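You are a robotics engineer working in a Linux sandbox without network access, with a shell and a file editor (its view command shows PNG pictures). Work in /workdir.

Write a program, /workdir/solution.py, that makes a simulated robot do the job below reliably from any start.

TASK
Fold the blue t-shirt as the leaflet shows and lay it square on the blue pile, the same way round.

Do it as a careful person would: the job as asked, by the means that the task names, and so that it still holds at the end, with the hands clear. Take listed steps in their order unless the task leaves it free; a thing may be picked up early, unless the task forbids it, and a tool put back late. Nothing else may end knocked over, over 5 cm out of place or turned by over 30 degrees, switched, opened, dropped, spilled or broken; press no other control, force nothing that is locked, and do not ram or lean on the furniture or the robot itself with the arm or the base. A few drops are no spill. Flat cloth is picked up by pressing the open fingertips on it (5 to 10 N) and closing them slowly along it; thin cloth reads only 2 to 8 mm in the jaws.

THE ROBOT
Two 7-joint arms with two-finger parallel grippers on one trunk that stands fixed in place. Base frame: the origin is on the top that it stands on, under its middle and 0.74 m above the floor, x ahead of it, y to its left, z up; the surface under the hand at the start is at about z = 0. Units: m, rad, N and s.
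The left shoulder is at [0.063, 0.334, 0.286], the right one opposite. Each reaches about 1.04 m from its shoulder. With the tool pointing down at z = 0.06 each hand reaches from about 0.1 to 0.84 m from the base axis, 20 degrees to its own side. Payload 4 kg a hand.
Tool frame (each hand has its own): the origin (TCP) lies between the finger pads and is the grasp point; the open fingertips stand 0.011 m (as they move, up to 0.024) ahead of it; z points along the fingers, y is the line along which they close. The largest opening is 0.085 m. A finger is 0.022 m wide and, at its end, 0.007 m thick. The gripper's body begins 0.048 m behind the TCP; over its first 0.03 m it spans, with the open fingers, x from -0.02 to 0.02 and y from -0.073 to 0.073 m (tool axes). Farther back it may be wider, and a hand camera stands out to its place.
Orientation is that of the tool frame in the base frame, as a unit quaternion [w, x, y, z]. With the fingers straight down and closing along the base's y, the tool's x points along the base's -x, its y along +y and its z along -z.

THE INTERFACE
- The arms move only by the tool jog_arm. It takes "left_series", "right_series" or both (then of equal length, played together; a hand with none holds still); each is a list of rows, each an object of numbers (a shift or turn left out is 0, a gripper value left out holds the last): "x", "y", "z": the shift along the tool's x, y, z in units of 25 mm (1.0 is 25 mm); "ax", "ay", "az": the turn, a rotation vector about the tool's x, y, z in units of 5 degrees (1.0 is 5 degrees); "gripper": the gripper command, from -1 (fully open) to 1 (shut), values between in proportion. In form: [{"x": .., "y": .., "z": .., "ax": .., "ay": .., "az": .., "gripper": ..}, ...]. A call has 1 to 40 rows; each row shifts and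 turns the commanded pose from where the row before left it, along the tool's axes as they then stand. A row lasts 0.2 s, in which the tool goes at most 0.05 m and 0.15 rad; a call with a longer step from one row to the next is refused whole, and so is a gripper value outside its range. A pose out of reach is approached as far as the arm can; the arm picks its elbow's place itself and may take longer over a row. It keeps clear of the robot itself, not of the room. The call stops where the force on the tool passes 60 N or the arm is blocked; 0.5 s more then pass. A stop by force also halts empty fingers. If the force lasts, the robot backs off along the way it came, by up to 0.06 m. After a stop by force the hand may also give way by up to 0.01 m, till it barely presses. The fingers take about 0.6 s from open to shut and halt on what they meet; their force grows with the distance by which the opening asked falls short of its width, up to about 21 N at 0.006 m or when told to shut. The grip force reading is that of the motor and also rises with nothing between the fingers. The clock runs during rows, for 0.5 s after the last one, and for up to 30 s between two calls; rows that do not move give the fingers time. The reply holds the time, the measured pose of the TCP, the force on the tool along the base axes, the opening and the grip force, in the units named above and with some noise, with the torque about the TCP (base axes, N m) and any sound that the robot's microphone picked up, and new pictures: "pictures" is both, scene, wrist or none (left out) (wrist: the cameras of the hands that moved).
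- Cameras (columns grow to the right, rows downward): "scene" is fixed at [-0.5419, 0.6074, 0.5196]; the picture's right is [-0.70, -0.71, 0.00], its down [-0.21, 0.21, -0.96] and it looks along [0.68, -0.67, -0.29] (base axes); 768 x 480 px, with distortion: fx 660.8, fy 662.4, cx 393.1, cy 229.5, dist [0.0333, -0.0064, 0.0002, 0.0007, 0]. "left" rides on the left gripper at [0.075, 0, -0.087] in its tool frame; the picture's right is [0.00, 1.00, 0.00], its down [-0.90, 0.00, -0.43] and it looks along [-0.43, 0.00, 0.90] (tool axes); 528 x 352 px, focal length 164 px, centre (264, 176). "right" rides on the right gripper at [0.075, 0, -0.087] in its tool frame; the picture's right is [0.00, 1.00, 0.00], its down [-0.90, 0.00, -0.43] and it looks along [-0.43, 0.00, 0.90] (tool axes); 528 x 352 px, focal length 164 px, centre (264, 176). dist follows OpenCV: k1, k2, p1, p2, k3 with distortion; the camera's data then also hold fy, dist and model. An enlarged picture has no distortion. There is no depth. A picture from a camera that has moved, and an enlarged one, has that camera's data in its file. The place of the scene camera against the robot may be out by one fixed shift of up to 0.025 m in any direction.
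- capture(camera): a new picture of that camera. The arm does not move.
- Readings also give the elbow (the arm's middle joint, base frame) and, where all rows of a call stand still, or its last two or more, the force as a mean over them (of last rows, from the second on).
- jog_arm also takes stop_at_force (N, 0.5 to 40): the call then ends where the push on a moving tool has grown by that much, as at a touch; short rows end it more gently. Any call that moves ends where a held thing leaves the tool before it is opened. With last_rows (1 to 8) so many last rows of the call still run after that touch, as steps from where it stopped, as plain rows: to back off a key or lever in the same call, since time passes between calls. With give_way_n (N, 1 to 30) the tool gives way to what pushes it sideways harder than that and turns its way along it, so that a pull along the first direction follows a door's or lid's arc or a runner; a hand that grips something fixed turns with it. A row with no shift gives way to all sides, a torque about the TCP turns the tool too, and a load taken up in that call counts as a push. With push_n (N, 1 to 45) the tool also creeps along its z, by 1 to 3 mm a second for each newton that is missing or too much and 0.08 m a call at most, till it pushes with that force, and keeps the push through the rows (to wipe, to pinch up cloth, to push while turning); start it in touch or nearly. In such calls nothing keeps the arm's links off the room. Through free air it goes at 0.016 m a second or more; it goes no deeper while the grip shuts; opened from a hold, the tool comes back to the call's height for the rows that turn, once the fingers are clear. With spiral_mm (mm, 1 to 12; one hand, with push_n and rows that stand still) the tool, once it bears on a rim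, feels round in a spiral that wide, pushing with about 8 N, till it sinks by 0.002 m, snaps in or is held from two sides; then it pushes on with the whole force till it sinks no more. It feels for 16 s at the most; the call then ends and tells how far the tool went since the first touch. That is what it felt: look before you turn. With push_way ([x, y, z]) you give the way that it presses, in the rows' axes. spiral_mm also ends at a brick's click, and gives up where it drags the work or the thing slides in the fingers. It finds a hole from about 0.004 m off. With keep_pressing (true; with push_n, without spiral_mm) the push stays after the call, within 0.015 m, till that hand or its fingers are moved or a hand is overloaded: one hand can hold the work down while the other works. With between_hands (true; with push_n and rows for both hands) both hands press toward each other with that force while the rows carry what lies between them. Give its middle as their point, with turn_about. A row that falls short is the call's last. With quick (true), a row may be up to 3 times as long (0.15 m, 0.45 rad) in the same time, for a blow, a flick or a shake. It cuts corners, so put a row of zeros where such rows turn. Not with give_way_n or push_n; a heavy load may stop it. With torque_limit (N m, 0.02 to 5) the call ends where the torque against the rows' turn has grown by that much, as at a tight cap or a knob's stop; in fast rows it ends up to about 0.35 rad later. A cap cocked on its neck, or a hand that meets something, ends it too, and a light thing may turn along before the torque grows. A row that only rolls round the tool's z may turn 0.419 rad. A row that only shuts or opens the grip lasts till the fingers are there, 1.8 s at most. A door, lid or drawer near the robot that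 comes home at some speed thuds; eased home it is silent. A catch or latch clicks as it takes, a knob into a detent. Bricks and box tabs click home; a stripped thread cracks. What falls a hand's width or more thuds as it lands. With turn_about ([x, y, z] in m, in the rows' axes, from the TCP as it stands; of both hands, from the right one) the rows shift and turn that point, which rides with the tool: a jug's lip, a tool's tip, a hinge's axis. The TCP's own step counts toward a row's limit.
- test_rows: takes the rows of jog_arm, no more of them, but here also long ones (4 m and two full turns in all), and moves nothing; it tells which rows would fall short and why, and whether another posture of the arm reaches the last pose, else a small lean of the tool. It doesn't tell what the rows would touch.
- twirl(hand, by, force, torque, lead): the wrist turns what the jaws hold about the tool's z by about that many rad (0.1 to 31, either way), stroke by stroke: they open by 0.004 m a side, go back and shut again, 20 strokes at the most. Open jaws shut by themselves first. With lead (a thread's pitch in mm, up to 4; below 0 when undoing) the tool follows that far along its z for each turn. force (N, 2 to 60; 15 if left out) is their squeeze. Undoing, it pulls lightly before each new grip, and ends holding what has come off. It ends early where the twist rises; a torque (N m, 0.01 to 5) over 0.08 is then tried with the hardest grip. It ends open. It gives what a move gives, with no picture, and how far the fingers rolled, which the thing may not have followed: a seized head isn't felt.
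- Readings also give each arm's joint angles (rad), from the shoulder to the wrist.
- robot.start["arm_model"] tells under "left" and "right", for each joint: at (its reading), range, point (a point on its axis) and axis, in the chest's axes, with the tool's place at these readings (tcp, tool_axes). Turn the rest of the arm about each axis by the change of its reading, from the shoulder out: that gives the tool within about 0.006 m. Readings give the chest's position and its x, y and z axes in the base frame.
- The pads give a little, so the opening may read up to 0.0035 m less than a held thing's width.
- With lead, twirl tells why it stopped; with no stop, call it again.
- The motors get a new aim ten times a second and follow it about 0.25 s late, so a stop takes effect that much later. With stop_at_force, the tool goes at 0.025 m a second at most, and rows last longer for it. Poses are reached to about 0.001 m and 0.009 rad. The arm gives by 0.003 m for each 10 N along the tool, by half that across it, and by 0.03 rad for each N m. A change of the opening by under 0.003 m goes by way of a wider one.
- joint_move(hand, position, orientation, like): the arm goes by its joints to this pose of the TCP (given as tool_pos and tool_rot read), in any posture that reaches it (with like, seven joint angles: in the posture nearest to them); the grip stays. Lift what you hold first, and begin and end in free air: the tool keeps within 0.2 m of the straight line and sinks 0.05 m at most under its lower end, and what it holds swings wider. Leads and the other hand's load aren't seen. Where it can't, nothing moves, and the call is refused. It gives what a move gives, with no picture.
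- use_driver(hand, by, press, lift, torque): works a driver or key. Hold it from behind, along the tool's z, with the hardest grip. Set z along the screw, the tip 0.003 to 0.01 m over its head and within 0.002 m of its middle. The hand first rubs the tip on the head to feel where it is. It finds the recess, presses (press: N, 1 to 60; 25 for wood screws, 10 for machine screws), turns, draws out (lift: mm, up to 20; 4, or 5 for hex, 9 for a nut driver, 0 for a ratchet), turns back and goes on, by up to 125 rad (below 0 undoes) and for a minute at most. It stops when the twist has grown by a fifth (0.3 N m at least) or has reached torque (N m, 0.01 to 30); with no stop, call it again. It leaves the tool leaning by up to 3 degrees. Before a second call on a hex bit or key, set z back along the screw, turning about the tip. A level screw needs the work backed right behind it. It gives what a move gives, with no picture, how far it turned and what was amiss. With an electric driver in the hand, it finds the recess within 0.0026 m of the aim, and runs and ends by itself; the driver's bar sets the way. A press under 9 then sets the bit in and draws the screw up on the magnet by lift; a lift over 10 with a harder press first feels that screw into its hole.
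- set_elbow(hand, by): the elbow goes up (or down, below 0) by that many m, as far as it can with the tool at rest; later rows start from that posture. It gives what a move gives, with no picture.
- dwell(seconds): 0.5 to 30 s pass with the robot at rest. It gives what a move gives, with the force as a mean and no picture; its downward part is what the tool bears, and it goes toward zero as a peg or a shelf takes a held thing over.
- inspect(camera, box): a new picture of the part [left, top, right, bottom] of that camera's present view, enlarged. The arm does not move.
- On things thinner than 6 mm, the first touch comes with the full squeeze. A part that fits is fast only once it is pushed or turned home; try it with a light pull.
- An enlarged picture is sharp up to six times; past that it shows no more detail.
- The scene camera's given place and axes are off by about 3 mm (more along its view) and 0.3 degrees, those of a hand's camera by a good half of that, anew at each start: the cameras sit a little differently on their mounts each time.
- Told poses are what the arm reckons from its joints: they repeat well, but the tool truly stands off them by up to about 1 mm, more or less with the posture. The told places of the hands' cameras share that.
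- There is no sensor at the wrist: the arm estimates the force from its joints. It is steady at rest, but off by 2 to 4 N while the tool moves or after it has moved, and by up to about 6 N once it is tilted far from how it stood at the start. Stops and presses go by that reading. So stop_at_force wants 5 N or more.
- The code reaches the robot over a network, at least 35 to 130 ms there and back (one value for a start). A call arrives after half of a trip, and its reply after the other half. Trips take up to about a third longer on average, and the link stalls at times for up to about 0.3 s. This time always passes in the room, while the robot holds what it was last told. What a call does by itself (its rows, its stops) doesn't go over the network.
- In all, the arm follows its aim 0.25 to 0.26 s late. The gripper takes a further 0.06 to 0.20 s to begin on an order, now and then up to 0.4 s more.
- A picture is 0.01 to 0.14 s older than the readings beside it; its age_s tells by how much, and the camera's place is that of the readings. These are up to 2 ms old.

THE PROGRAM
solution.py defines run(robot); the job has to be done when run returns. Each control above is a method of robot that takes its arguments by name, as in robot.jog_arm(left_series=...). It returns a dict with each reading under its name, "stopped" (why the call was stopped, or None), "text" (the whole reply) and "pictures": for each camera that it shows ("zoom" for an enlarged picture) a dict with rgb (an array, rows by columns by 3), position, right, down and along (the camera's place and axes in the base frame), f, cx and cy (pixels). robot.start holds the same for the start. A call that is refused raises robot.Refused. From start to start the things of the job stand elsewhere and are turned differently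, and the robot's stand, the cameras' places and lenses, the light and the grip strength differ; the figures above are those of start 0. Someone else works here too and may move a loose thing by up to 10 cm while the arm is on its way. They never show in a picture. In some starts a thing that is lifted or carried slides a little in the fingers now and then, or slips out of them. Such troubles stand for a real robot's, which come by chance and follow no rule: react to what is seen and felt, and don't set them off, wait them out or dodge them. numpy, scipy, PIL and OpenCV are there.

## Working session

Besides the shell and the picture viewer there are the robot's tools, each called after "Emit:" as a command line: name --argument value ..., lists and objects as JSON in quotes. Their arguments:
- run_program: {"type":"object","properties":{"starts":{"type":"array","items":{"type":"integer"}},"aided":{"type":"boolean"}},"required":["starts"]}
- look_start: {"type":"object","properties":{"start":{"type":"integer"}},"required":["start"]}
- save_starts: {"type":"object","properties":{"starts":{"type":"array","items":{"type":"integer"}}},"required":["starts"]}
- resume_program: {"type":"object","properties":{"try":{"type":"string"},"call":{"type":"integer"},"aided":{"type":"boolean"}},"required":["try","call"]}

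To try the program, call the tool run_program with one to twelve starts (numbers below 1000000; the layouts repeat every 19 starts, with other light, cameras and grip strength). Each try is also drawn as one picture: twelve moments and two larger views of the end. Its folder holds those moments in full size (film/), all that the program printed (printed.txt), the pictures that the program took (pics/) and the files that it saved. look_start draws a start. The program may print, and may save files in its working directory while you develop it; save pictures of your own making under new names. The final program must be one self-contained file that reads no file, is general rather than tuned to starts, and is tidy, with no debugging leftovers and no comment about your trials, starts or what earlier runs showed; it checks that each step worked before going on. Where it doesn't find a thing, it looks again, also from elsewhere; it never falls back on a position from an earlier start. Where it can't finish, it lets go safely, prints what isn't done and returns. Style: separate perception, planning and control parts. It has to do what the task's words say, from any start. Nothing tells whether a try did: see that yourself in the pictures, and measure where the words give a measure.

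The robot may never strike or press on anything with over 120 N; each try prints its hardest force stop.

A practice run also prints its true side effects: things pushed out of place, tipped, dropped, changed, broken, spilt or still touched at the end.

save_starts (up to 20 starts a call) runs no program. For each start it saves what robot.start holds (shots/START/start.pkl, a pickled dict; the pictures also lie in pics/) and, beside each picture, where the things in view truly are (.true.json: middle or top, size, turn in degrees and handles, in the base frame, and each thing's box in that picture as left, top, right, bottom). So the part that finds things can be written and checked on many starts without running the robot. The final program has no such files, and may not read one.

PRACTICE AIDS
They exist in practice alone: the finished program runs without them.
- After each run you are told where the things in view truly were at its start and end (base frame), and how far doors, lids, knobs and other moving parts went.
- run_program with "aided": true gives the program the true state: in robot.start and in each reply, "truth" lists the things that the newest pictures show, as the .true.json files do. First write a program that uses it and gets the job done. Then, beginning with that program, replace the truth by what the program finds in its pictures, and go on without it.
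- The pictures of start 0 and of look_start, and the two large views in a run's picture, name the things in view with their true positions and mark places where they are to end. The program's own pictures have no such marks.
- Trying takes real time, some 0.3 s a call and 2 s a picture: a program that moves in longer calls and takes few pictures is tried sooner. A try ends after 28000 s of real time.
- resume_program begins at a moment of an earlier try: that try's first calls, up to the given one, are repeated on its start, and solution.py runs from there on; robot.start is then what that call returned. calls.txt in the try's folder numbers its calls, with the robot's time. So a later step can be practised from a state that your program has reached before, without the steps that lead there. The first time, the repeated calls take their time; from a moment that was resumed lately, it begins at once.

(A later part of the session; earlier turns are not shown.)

View /workdir/pics/m.png

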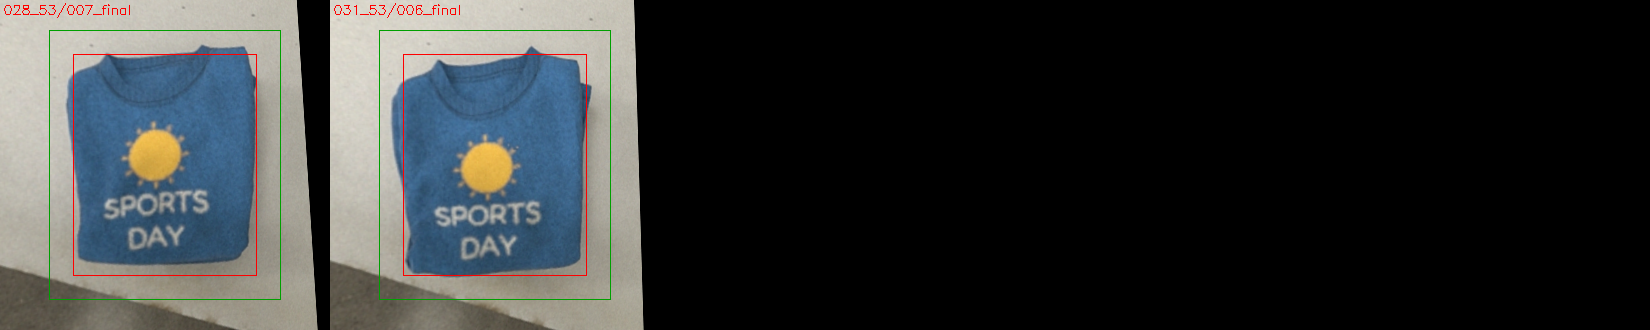

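```bash
cd /workdir && wc -l src/*.py
```

```text
  122 src/a_geometry.py
  185 src/b1_room.py
  178 src/b2_shirt.py
  243 src/c_arms.py
  508 src/d_strokes.py
  264 src/e_control.py
  226 src/f_job.py
 1726 total
```

```bash
cd /workdir && cat src/f_job.py && cat dev/shim.py && cat dev/build.py
```

```text
# ======================================================================================================================
# The job
# ======================================================================================================================

ROUNDS = 4
LAYS = 10


class Job:
    def __init__(self, robot):
        self.body = Body(robot)
        self.room, self.planner, self.handler = self.body.room, self.body.planner, Handler(self.body)
        self.place = self.stage = self.cloth = self.frame = self.packet = None
        self.leniency = 1.
        self.undone = 'nothing has been done'

    # Looking

    def survey(self):
        """Finds the leaflet, the walls and the pile, and chooses where to fold."""
        body, room = self.body, self.room
        pictures = [body.robot.start['pictures'][hand] for hand in HANDS]
        body.play({hand: [(raised(position, .4), rotation), (REST[hand][0], rotation)]
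                   for hand, (position, rotation) in body.aims.items()}, .2)
        body.rest()
        pictures += [body.picture(hand) for hand in HANDS]
        leans = [('right', (-25, 0)), ('left', (-25, 0)), ('right', (0, 25)), ('left', (0, -25))]
        while True:
            room.leaflet = find_leaflet(pictures)
            sightings = [(picture, pile) for picture in pictures if (pile := find_pile(picture))]
            if room.leaflet and sightings:
                break
            if not leans:
                raise Trouble('the leaflet or the pile is nowhere to be seen')
            pictures.append(self.glance(*leans.pop(0)))
        room.pile, room.walls = sightings[-1][1], find_walls(pictures, room.leaflet)
        picture = self.over_pile()
        if pile := find_pile(picture):
            room.pile = find_pile(picture, pile_height(sightings + [(picture, pile)]) + .003) or pile
        self.place = choose_place(self.planner)
        keep('room', pics=pictures + [picture], state=(room.walls, *[(f.origin, f.angle) for f in (room.leaflet, room.pile.frame, self.place)], room.pile.size, room.pile.top))  #D

    def glance(self, hand, lean):
        """A picture from a resting hand, taken with its wrist leant over by so many degrees."""
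        position, rotation = self.body.aims[hand]
        self.body.play({hand: [(position - .05 * UP, turn(raised(left_of(np.array(lean) * DEG), 0.)) @ rotation)]})
        picture = self.body.picture(hand)
        self.body.play({hand: [(position, rotation)]})
        return picture

    def over_pile(self):
        """A picture of the pile from straight above."""
        middle = self.room.pile.frame.origin
        outward = unit(middle - self.body.arms['right'].shoulder[:2])
        over = raised(middle - .06 * outward, .33), tool_frame(bearing(outward))
        self.body.travel(self.body.reaching(dict(REST, right=over)))
        return self.body.close_up('right', raised(middle, self.room.pile.top), .19)

    def look(self):
        """Finds the shirt on the table, with the left hand's camera or else with the right one's."""
        self.body.rest()
        for hand in HANDS:
            if cloth := find_cloth(self.body.picture(hand), self.room):
                picture = self.body.close_up(hand, raised(cloth.middle, 0.), length(cloth.outline - cloth.middle).max() + .01)
                keep('look', pic=picture)  #D
                self.cloth = find_cloth(picture, self.room) or cloth
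                return
        raise Trouble('the shirt is nowhere to be seen')

    def see(self, folded=()):
        shirt = find_shirt(self.cloth, folded, self.frame if folded else None)
        self.frame = shirt.frame
        return shirt

    def attempt(self, make_plan):
        """Plans a stroke on the table and plays it; anew, after another look, if the hands miss the cloth."""
        for tries_left in (2, 1, 0):
            try:
                plan = make_plan()
                self.handler.perform(plan, self.cloth)
                return plan.stroke
            except Missed:
                log('MISSED', _tb.format_exc().splitlines()[-1])  #D
                if not tries_left:
                    raise
                self.handler.let_go()
                self.look()

    # The leaflet's steps

    def spread(self):
        """Lays the shirt out again and again till it lies flat, face down, in its place.

        A lay by the hem opens the top and the sleeves. One by the shoulders lets the front and the back fall into line.
        """
        hem_lays = 0
        for lays in itertools.count():
            shirt = self.see()
            body, top = np.array(shirt.unevenness()) / (self.leniency + .12 * max(lays - 4, 0))
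            placed = abs(wrap(self.frame.angle - self.place.angle)) < 9 * DEG and length(self.frame.origin - self.place.origin) < .035
            log('SHIRT', 'hem' * bool(shirt.hem_shows), 'up' * bool(shirt.face_up), 'area %.3f' % self.cloth.area, self.place.local(self.frame.origin), round(wrap(self.frame.angle - self.place.angle) / DEG), np.round(shirt.faults, 1))  #D
            if hem_lays and placed and not shirt.face_up and max(body, top) < 1:
                return
            if lays == LAYS:
                raise Trouble('the shirt will not lie flat')
            by_shoulders = not shirt.face_up and hem_lays > (0 if body > 1 else 1)
            stroke = self.attempt(lambda: plan_spread(self.planner, self.see(), self.stage, self.place, by_shoulders))
            hem_lays = hem_lays + 1 if isinstance(stroke, HemLay) else 0
            self.look()

    def fold_side(self, side, folded):
        """Folds in a side with its sleeve, and then whatever still sticks out there."""
        def fold():
            shirt = self.see(folded)
            return self.planner.plan(side_fold(shirt.frame, shirt.length, side, self.cloth.edge))

        def outermost():
            local = self.see(folded + (side,)).frame.local(self.cloth.outline)
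            return local[np.argmax(side * local[:, 1])]

        def tuck_in():
            s, w = outermost()
            return self.planner.plan(tuck(self.frame, s, w))

        for make_plan in (fold, tuck_in, tuck_in):
            self.attempt(make_plan)
            self.look()
            log('SIDE', outermost())  #D
            if side * outermost()[1] < HALF_WIDTH + .017 * self.leniency:
                return
        raise Trouble('a side sticks out')

    def fold_hem(self):
        def fold():
            shirt = self.see((1, -1))
            widths = np.array([shirt.width(s, HALF_WIDTH) for s in np.linspace(.03, .37, 5)])
            log('STRIP', shirt.length, widths)  #D
            if max(np.abs(widths - 2 * HALF_WIDTH).max(), SHIRT_LENGTH - shirt.length) > .025 * self.leniency:
                raise Trouble('the sides are not folded straight')
            return self.planner.plan(hem_fold(shirt.frame, shirt.length, self.cloth.edge))

        self.attempt(fold)
        self.look()

    def turn_over(self):
        def lay():
            self.packet = Pile(*box_round(self.cloth.outline, self.frame.angle), 0.)
            unfilled = 1 - self.cloth.area / self.packet.size.prod()
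            log('PACKET', self.packet.size, 'unfilled', unfilled)  #D
            if max(np.abs(self.packet.size - self.room.pile.size - .014).max() / .024, unfilled / .15) > self.leniency:
                raise Trouble('the folded shirt is not square')
            return self.planner.plan(TurnOver(self.packet, self.room.pile, self.cloth.edge))

        self.find_pile_again()
        self.attempt(lay)

    def find_pile_again(self):
        """Looks whether the pile still is where it was, and follows it if not."""
        for _ in range(3):
            old = self.room.pile
            pile = find_pile(self.over_pile(), old.top) or find_pile(self.body.picture('right'), old.top)
            if pile:
                self.room.pile = pile
                log('PILE', old.frame.local(pile.frame.origin), wrap(pile.frame.angle - old.frame.angle) / DEG, pile.size)  #D
                if length(pile.frame.origin - old.frame.origin) < .02:
                    return
        raise Trouble('the pile is nowhere to be seen')

    def square_up(self):
        """Looks at the shirt on the pile and draws it into line if need be."""
        pile = self.room.pile
        for tries_left in (3, 2, 1, 0):
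            picture = self.over_pile()
            keep('final', pics=[picture, self.body.picture('scene')])  #D
            found = find_on_pile(picture, pile, self.packet)
            if not found:
                raise Trouble('its print does not show')
            frame, jutting = found
            off = max(length(frame.origin - pile.frame.origin) / .013, abs(wrap(frame.angle - pile.frame.angle)) / (7 * DEG))
            stroke = square_up(frame, self.packet, pile)
            if off < 1 or not stroke or not tries_left:
                break
            try:
                self.handler.perform(self.planner.plan(stroke))
            except Missed:
                log('MISSED drag')  #D
                self.handler.let_go()
        if off > 1.7 or jutting > .028:
            raise Trouble('it does not lie square')

    def do(self):
        self.survey()
        for rounds_left in reversed(range(ROUNDS)):
            try:
                self.undone = 'the shirt is not folded'
                self.look()
                self.stage = self.stage or choose_stage(self.planner, self.cloth, self.place)
                self.spread()
                self.fold_side(1, ())
                self.fold_side(-1, (1,))
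                self.fold_hem()
                self.undone = 'the shirt is not on the pile'
                self.turn_over()
                break
            except Trouble:
                log('TROUBLE', _tb.format_exc().splitlines()[-1])  #D
                if not rounds_left:
                    raise
                self.handler.let_go()
                self.leniency += .1
        self.undone = 'the shirt is on the pile, but not neatly'
        self.square_up()


def run(robot):
    job = Job(robot)
    try:
        job.do()
        print('The shirt lies folded on the pile.')
        log('DONE')  #D
    except (Trouble, robot.Refused) as trouble:
        print(f'Not finished ({job.undone}): {trouble}.')
        log('FAILED', trouble)  #D
        with contextlib.suppress(Trouble, robot.Refused):
            job.handler.let_go()
            job.body.rest()


# ---- dev shim ----
import os as _os, pickle as _pickle, time as _time, traceback as _tb
_T0 = _time.time()
_S = dict(n=0, calls=0, truth={}, clock=0)
try: START = int(_os.getcwd().split('start')[-1].split('_')[0])
except Exception: START = 0
K = START // 19
CAP = 3900
def _fmt(x):
    if isinstance(x, (np.ndarray, float, np.floating)): return str(np.round(np.asarray(x, float), 3).tolist())
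    return str(x)
def log(*a):
    with open('log.txt', 'a') as f: f.write('[%d t%.0f r%.0f] ' % (_S['calls'], _S['clock'], _time.time() - _T0) + ' '.join(map(_fmt, a)) + '\n')
def keep(name, **what):
    _S['n'] += 1
    what['truth'] = dict(_S['truth'])
    _pickle.dump(what, open('%03d_%s.pkl' % (_S['n'], name), 'wb'))
    t = _S['truth'].get('blue t-shirt')
    log('KEEP', _S['n'], name, *(('open', t.get('lies_open'), 'top', t['top_z']) if t else ()))
class _Robot:
    def __init__(s, r):
        s.r = r; s.Refused = r.Refused; s.start = dict(r.start); s.resumed = 'arm_model' not in s.start or len(s.start.get('pictures') or {}) < 3
        if 'left_tool_pos' not in s.start: s.start.update(r.dwell(seconds=.5)); _S['calls'] += 1
        if s.resumed:
            s.start['arm_model'] = _MODEL
            s.start['pictures'] = {h: r.capture(camera=h)['pictures'][h] for h in HANDS}; _S['calls'] += 2
        s.see(s.start)
    def see(s, rep):
        for t in rep.get('truth') or []:
            if t['name'].startswith('folded') and t['centre'][2] < .045: continue
            _S['truth'][t['name']] = t
        _S['clock'] = rep.get('clock', _S['clock'])
    def __getattr__(s, name):
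        def call(**k):
            if _time.time() - _T0 > CAP: raise TimeoutError('dev cap')
            _S['calls'] += 1
            try: rep = getattr(s.r, name)(**k)
            except s.Refused as e:
                _S['calls'] -= 1; log('REFUSED', name, e); raise
            s.see(rep)
            if 'left_tool_pos' in rep and name not in ('capture', 'inspect'):
                log('  .', name[:3], *['%s %s F%s g%.1f' % (h[0], np.round(rep[h + '_tool_pos'], 3).tolist(), np.round(rep[h + '_wrist_force']).astype(int).tolist(), rep[h + '_finger_gap'] * 1000) for h in HANDS])
                open('q.txt', 'a').write(repr((_S['calls'], [rep[h + '_joint angles'] for h in HANDS])) + '\n')
                for line in rep.get('text', '').split('\n'):
                    if not line.startswith(('clock', 'left_', 'right_', 'chest', 'left joints', 'right joints', 'head pan')): log('   |', line)
            return rep
        return call
_run = run
def run(robot):
    robot = _Robot(robot)
    try: (experiment if 'experiment' in globals() else _run)(robot)
    except Exception: log('CRASH', ' ~ '.join(l.strip() for l in _tb.format_exc().splitlines() if '^^' not in l)[-450:])
    log('END')
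import sys,glob,pickle
src=''.join(open(f).read() for f in sorted(glob.glob('/workdir/src/[a-y]*_*.py')))
if 'final' in sys.argv:
    src=''.join(l for l in src.splitlines(True) if not l.rstrip().endswith('#D')).rstrip()+'\n'
else:
    if '\ndef run(' not in src: src+='\ndef run(robot): pass\n'
    src+=open('/workdir/dev/shim.py').read()+'\n_MODEL=%r\n'%pickle.load(open('/workdir/shots/0/start.pkl','rb'))['arm_model']
    for f in sys.argv[1:]: src+=open(f).read()
compile(src,'solution.py','exec')
open('/workdir/solution.py','w').write(src); print('built',len(src.splitlines()))
```

```bash
cd /workdir && cat src/a_geometry.py src/b1_room.py
```

```text
"""Fold a crumpled t-shirt as the leaflet shows and lay it square on the pile.

Perception turns hand-camera pictures into top views of the table and finds the walls, the leaflet, the pile and the
shirt in them. Planning fits two-handed strokes to the arms and the room. Control plays them. The job at the end of the
file takes the leaflet's steps in turn and looks at the result of each.

Units are m, rad and s, in the base frame. A place on the shirt is (s, w): s runs from the hem to the collar and w across,
from the middle line.
"""
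import contextlib
import functools
import heapq
import itertools
import math
from dataclasses import dataclass, field

import cv2
import numpy as np
from scipy import ndimage
from scipy.spatial import cKDTree
from scipy.spatial.transform import Rotation

# ======================================================================================================================
# Geometry
# ======================================================================================================================

HANDS = ('left', 'right')
OTHER = {'left': 'right', 'right': 'left'}
DEG = math.pi / 180
UP = np.array([0., 0., 1.])


def length(v):
    return np.sqrt(np.einsum('...i,...i', v, v))


def unit(v):
    v = np.asarray(v, float)
    return v / np.maximum(length(v), 1e-9)[..., None]


def heading(angle):
    return np.stack([np.cos(angle), np.sin(angle)], -1)


def bearing(v):
    return np.arctan2(v[..., 1], v[..., 0])


def left_of(v):
    return np.stack([-v[..., 1], v[..., 0]], -1)


def wrap(angle, period=2 * math.pi):
    return (angle + period / 2) % period - period / 2


def raised(xy, z):
    """Points of the table plane, put at height z."""
    xy = np.asarray(xy, float)
    return np.stack(np.broadcast_arrays(xy[..., 0], xy[..., 1], z), -1)


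def turn(vector):
    """Rotation matrices of rotation vectors."""
    vector = np.asarray(vector, float)
    return Rotation.from_rotvec(vector.reshape(-1, 3)).as_matrix().reshape(vector.shape + (3,))


def tool_frame(yaw, lean=(0., 0.)):
    """Fingers down, the camera on the side `yaw`, the wrist leant over by the angle and toward the side of `lean`."""
    side = heading(yaw)
    x, y = raised(side, 0.), raised(-left_of(side), 0.)
    return turn(raised(left_of(np.asarray(lean, float)), 0.)) @ np.stack([x, y, np.broadcast_to(-UP, x.shape)], -1)


@dataclass
class Frame:
    """Axes in the table plane."""
    origin: np.ndarray
    angle: float

    @property
    def along(self):
        return heading(self.angle)

    @property
    def across(self):
        return left_of(self.along)

    def world(self, local):
        local = np.asarray(local, float)
        return self.origin + local[..., :1] * self.along + local[..., 1:2] * self.across

    def local(self, world):
        offset = np.asarray(world, float)[..., :2] - self.origin
        return np.stack([(offset * self.along).sum(-1), (offset * self.across).sum(-1)], -1)


def area(ring):
    """The area of a closed polygon, positive if it runs counter-clockwise."""
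    return (left_of(ring) * np.roll(ring, -1, 0)).sum() / 2


def resampled(ring, step):
    """Evenly spaced points on a closed polygon."""
    ring = np.vstack([ring, ring[:1]])
    run = np.r_[0, np.cumsum(length(np.diff(ring, axis=0)))]
    marks = np.linspace(0, run[-1], max(int(run[-1] / step), 8), endpoint=False)
    return np.stack([np.interp(marks, run, ring[:, k]) for k in (0, 1)], -1)


HALF_SHIRT = np.array([(0, .155), (.255, .155), (.24, .18), (.296, .225), (.385, .14), (.416, .056), (.432, .044), (.426, .02)])
SHIRT = np.vstack([HALF_SHIRT * (1, -1), HALF_SHIRT[::-1]])
SHIRT_SPOTS = np.vstack([resampled(SHIRT, .05), list(itertools.product(np.arange(.06, .4, .075), (-.08, 0, .08)))])
SHIRT_LENGTH, HEM_WIDTH, COLLAR_WIDTH, NECK_TO_SUN = .432, .31, .09, .11
# Half the width of the folded shirt.
HALF_WIDTH = .094
LEAFLET_SIZE = (.193, .42, .265)
LEAFLET_LEAN = 28 * DEG


# ======================================================================================================================
# Perception: pictures and the room
# ======================================================================================================================

# The blue figures on the leaflet's card: from where to where up the card, and from where to where to its left.
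LEAFLET_FIGURES = ((.146, .231, .12, .176), (.2, .226, .106, .192), (.146, .231, .03, .067), (.189, .231, -.07, -.034),
                   (.172, .231, -.17, -.134))
SUN_RADIUS = .022


def project(picture, points):
    offset = np.asarray(points, float) - picture['position']
    depth = np.maximum(offset @ picture['along'], 1e-4)
    return np.stack([picture['cx'] + picture['f'] * (offset @ picture['right']) / depth,
                     picture['cy'] + picture['f'] * (offset @ picture['down']) / depth], -1)


def sample(picture, layer, points):
    """A layer of a picture, read at a 2-D array of points of the room; zero outside the picture."""
    pixels = np.clip(project(picture, points) - .5, -9, 9999).astype(np.float32)
    return cv2.remap(layer, pixels[..., 0], pixels[..., 1], cv2.INTER_LINEAR)


def colour_layers(picture):
    """How blue and how bright each pixel is against the table's white, and a layer of ones."""
    rgb = cv2.GaussianBlur(picture['rgb'].astype(np.float32), (0, 0), .6)
    palest = rgb.min(-1)
    white = np.median(rgb[palest >= np.percentile(palest, 85)], axis=0)
    rgb *= np.clip(white.mean() / white, .85, 1.18)
    red, blue = rgb[..., 0], rgb[..., 2]
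    return np.dstack([(blue - red) / (blue + red + 12), rgb.mean(-1) / white.mean(), np.ones_like(red)])


class TopView:
    """A picture laid flat on a level plane, as a square of half width `reach` round `centre`."""

    def __init__(self, picture, centre, reach, height=.004, step=.0015):
        self.picture, self.height, self.step = picture, height, step
        self.corner = np.asarray(centre, float) - reach
        count = int(2 * reach / step) + 1
        self.points = self.corner + step * np.stack(np.indices((count, count)), -1)
        self.blue, self.light, seen = cv2.split(sample(picture, colour_layers(picture), raised(self.points, height)))
        self.yellow = self.blue < -.33
        self.cloth = (self.blue > .17) & (self.light > .06)
        self.seen = seen > .999
        self.known = self.seen & ~ndimage.binary_dilation(~self.cloth & (self.light < .36), iterations=2)

    def read(self, layer, points):
        cells = np.moveaxis((np.asarray(points)[..., :2] - self.corner) / self.step, -1, 0)
        return ndimage.map_coordinates(layer.astype(np.float32), cells, order=1)

    def rings(self, mask, least_area):
        """The counter-clockwise outlines of a mask's patches."""
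        found = cv2.findContours(mask.astype(np.uint8), cv2.RETR_EXTERNAL, cv2.CHAIN_APPROX_NONE)[0]
        rings = [self.corner + self.step * ring[:, 0, ::-1] for ring in found]
        return [ring if area(ring) > 0 else ring[::-1] for ring in rings if abs(area(ring)) > least_area]

    def inside(self, ring):
        cells = np.round((ring - self.corner) / self.step).astype(np.int32)[:, ::-1]
        return cv2.fillPoly(np.zeros(self.cloth.shape, np.uint8), [cells], 1) > 0

    def garments(self):
        return self.rings(ndimage.binary_closing(self.cloth | self.yellow, iterations=2), .008)

    def find_print(self, region):
        """The share of the printed sun that shows in a region, and the frame at the sun that points to the collar."""
        labels, count = ndimage.label(ndimage.binary_opening(self.yellow & region, iterations=2))
        if not count:
            return 0., None
        yellow = self.points[labels == 1 + np.argmax(np.bincount(labels.ravel())[1:])]
        sun, showing = yellow.mean(0), len(yellow) * self.step ** 2 / (math.pi * SUN_RADIUS ** 2)
        letters = self.points[ndimage.binary_erosion(region, iterations=3) & (self.blue < .25)]
        letters = letters[np.abs(length(letters - sun) - .062) < .023]
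        if len(letters) * self.step ** 2 < 1e-4:
            return showing, None
        frame = Frame(sun, bearing(sun - letters.mean(0)))
        row = frame.local(letters)
        row = row[np.abs(row[:, 0] - np.median(row[:, 0])) < .018]
        if np.ptp(row[:, 1]) > .07:
            frame.angle -= np.polyfit(row[:, 1], row[:, 0], 1)[0]
        return showing, frame


@dataclass
class Pile:
    """Folded shirts: the frame's first axis points to the collar, and the size is along its axes."""
    frame: Frame
    size: np.ndarray
    top: float
    sun: np.ndarray = None


def box_round(ring, angle):
    """The frame and size of the smallest rectangle round an outline, with its first axis nearest to `angle`."""
    turned = cv2.minAreaRect(ring.astype(np.float32))[2] * DEG
    frame = Frame(np.zeros(2), angle + wrap(turned - angle, math.pi / 2))
    local = frame.local(ring)
    return Frame(frame.world((local.max(0) + local.min(0)) / 2), frame.angle), np.ptp(local, axis=0)


def find_pile(picture, top=.06):
    """The most rectangular blue patch with a whole sun on it, taken to lie at the height `top`."""
    view = TopView(picture, picture['position'][:2], .6, top)
    piles = []
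    for ring in view.garments():
        showing, printed = view.find_print(view.inside(ring))
        if not printed or not .5 < showing < 1.6:
            continue
        frame, size = box_round(ring, printed.angle)
        if size.min() > .15 and size.max() < .32 and area(ring) > .8 * size.prod():
            piles.append((area(ring) / size.prod(), Pile(frame, size, top, printed.origin)))
    return max(piles, key=lambda pile: pile[0])[1] if piles else None


def pile_height(sightings):
    """The height at which the rays to the pile's sun meet, from pairs of a picture and the pile found in it."""
    eyes = np.array([picture['position'] for picture, _ in sightings])
    rays = unit(np.array([raised(pile.sun, pile.top) for _, pile in sightings]) - eyes)
    across = np.eye(3) - rays[:, :, None] * rays[:, None]
    return np.linalg.solve(across.sum(0), (across @ eyes[..., None]).sum(0))[2, 0]


def find_leaflet(pictures):
    """The frame at the middle of the leaflet's front edge, facing its back, that best explains the blue figures."""
    up, side = (grid.ravel() for grid in np.meshgrid(np.arange(.13, .255, .0125), np.arange(-.195, .21, .0125)))
    figure = np.any([(up > a) & (up < b) & (side > c) & (side < d) for a, b, c, d in LEAFLET_FIGURES], axis=0)
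    card = np.stack([up * math.sin(LEAFLET_LEAN), side], -1)
    layers = []
    for picture in pictures:
        blue, light, _ = cv2.split(colour_layers(picture))
        layers.append(np.dstack([blue > .17, (np.abs(blue) < .17) & (light > .45)]).astype(np.float32))

    def scores(poses, every):
        frames = Frame(poses[:, None, :2], poses[:, 2:])
        points, inked = raised(frames.world(card[::every]), up[::every] * math.cos(LEAFLET_LEAN)), figure[::every]
        total = 0
        for picture, layer in zip(pictures, layers):
            blue, white = np.moveaxis(sample(picture, layer, points), -1, 0)
            total += (blue - white)[:, inked].mean(1) - 2 * blue[:, ~inked].mean(1)
        return total

    poses = np.array(list(itertools.product(np.arange(.15, .85, .02), np.arange(-.8, .6, .02), np.arange(-80, 81, 8) * DEG)))
    poses = poses[np.argsort(np.concatenate([scores(part, 5) for part in np.array_split(poses, 20)]))[-40:]]
    random = np.random.default_rng(0)
    for spread in (.012, .008, .005, .003, .002):
        poses = np.vstack([poses, poses.repeat(12, 0) + random.normal(0, spread, (12 * len(poses), 3)) * (1, 1, 5)])
        found = scores(poses, 1)
        poses = poses[np.argsort(found)[-30:]]
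    log('leaflet', poses[-1], found.max())  #D
    return Frame(poses[-1, :2], poses[-1, 2]) if found.max() > .8 else None


def find_walls(pictures, leaflet):
    """The table's edges behind the leaflet and past its far end, each as an outward normal and an offset."""
    points, slopes = [], []
    for picture in pictures:
        view = TopView(picture, (.3, -.2), .9, 0., .004)
        shade = np.log(ndimage.gaussian_filter(view.light, .8) + .02)
        slope = np.stack(np.gradient(shade), -1)
        plain = ndimage.binary_erosion(view.known & ~view.cloth, iterations=3) & (length(slope) > .008)
        eye, cells = leaflet.local(picture['position']), leaflet.local(view.points)
        share = cells[..., 0] / (cells[..., 0] - eye[0] + picture['position'][2] * math.tan(LEAFLET_LEAN))
        on_card = np.abs(cells[..., 1] + share * (eye[1] - cells[..., 1])) < LEAFLET_SIZE[1] / 2 + .015
        plain &= ~(on_card & (np.abs(share * picture['position'][2] / LEAFLET_SIZE[2] - .5) < .58))
        points.append(view.points[plain])
        slopes.append(slope[plain] / np.maximum(length(slope[plain]), .025)[:, None])
    points, slopes = np.vstack(points), np.vstack(slopes)
    feet = leaflet.world([(back, side * LEAFLET_SIZE[1] / 2) for back in (0, LEAFLET_SIZE[0]) for side in (-1, 1)])

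    def strongest_edge(angles):
        edges = []
        for normal in heading(angles):
            weights = np.maximum(np.abs(slopes @ normal) - 2 * np.abs(slopes @ left_of(normal)), 0)
            nearest = (feet @ normal).max() - .03
            votes, marks = np.histogram(points @ normal, np.arange(nearest, nearest + .3, .004), weights=weights)
            votes = ndimage.gaussian_filter1d(votes, 1.5)
            edges.append((votes.max(), normal, marks[votes.argmax()]))
        log('wall', *max(edges, key=lambda edge: edge[0]))  #D
        return max(edges, key=lambda edge: edge[0])[1:]

    back = strongest_edge(leaflet.angle + np.arange(-30, 30, .5) * DEG)
    far_end = np.sign(leaflet.origin @ left_of(back[0])) * math.pi / 2
    return [back, strongest_edge(bearing(back[0]) + far_end + np.zeros(1))]
```

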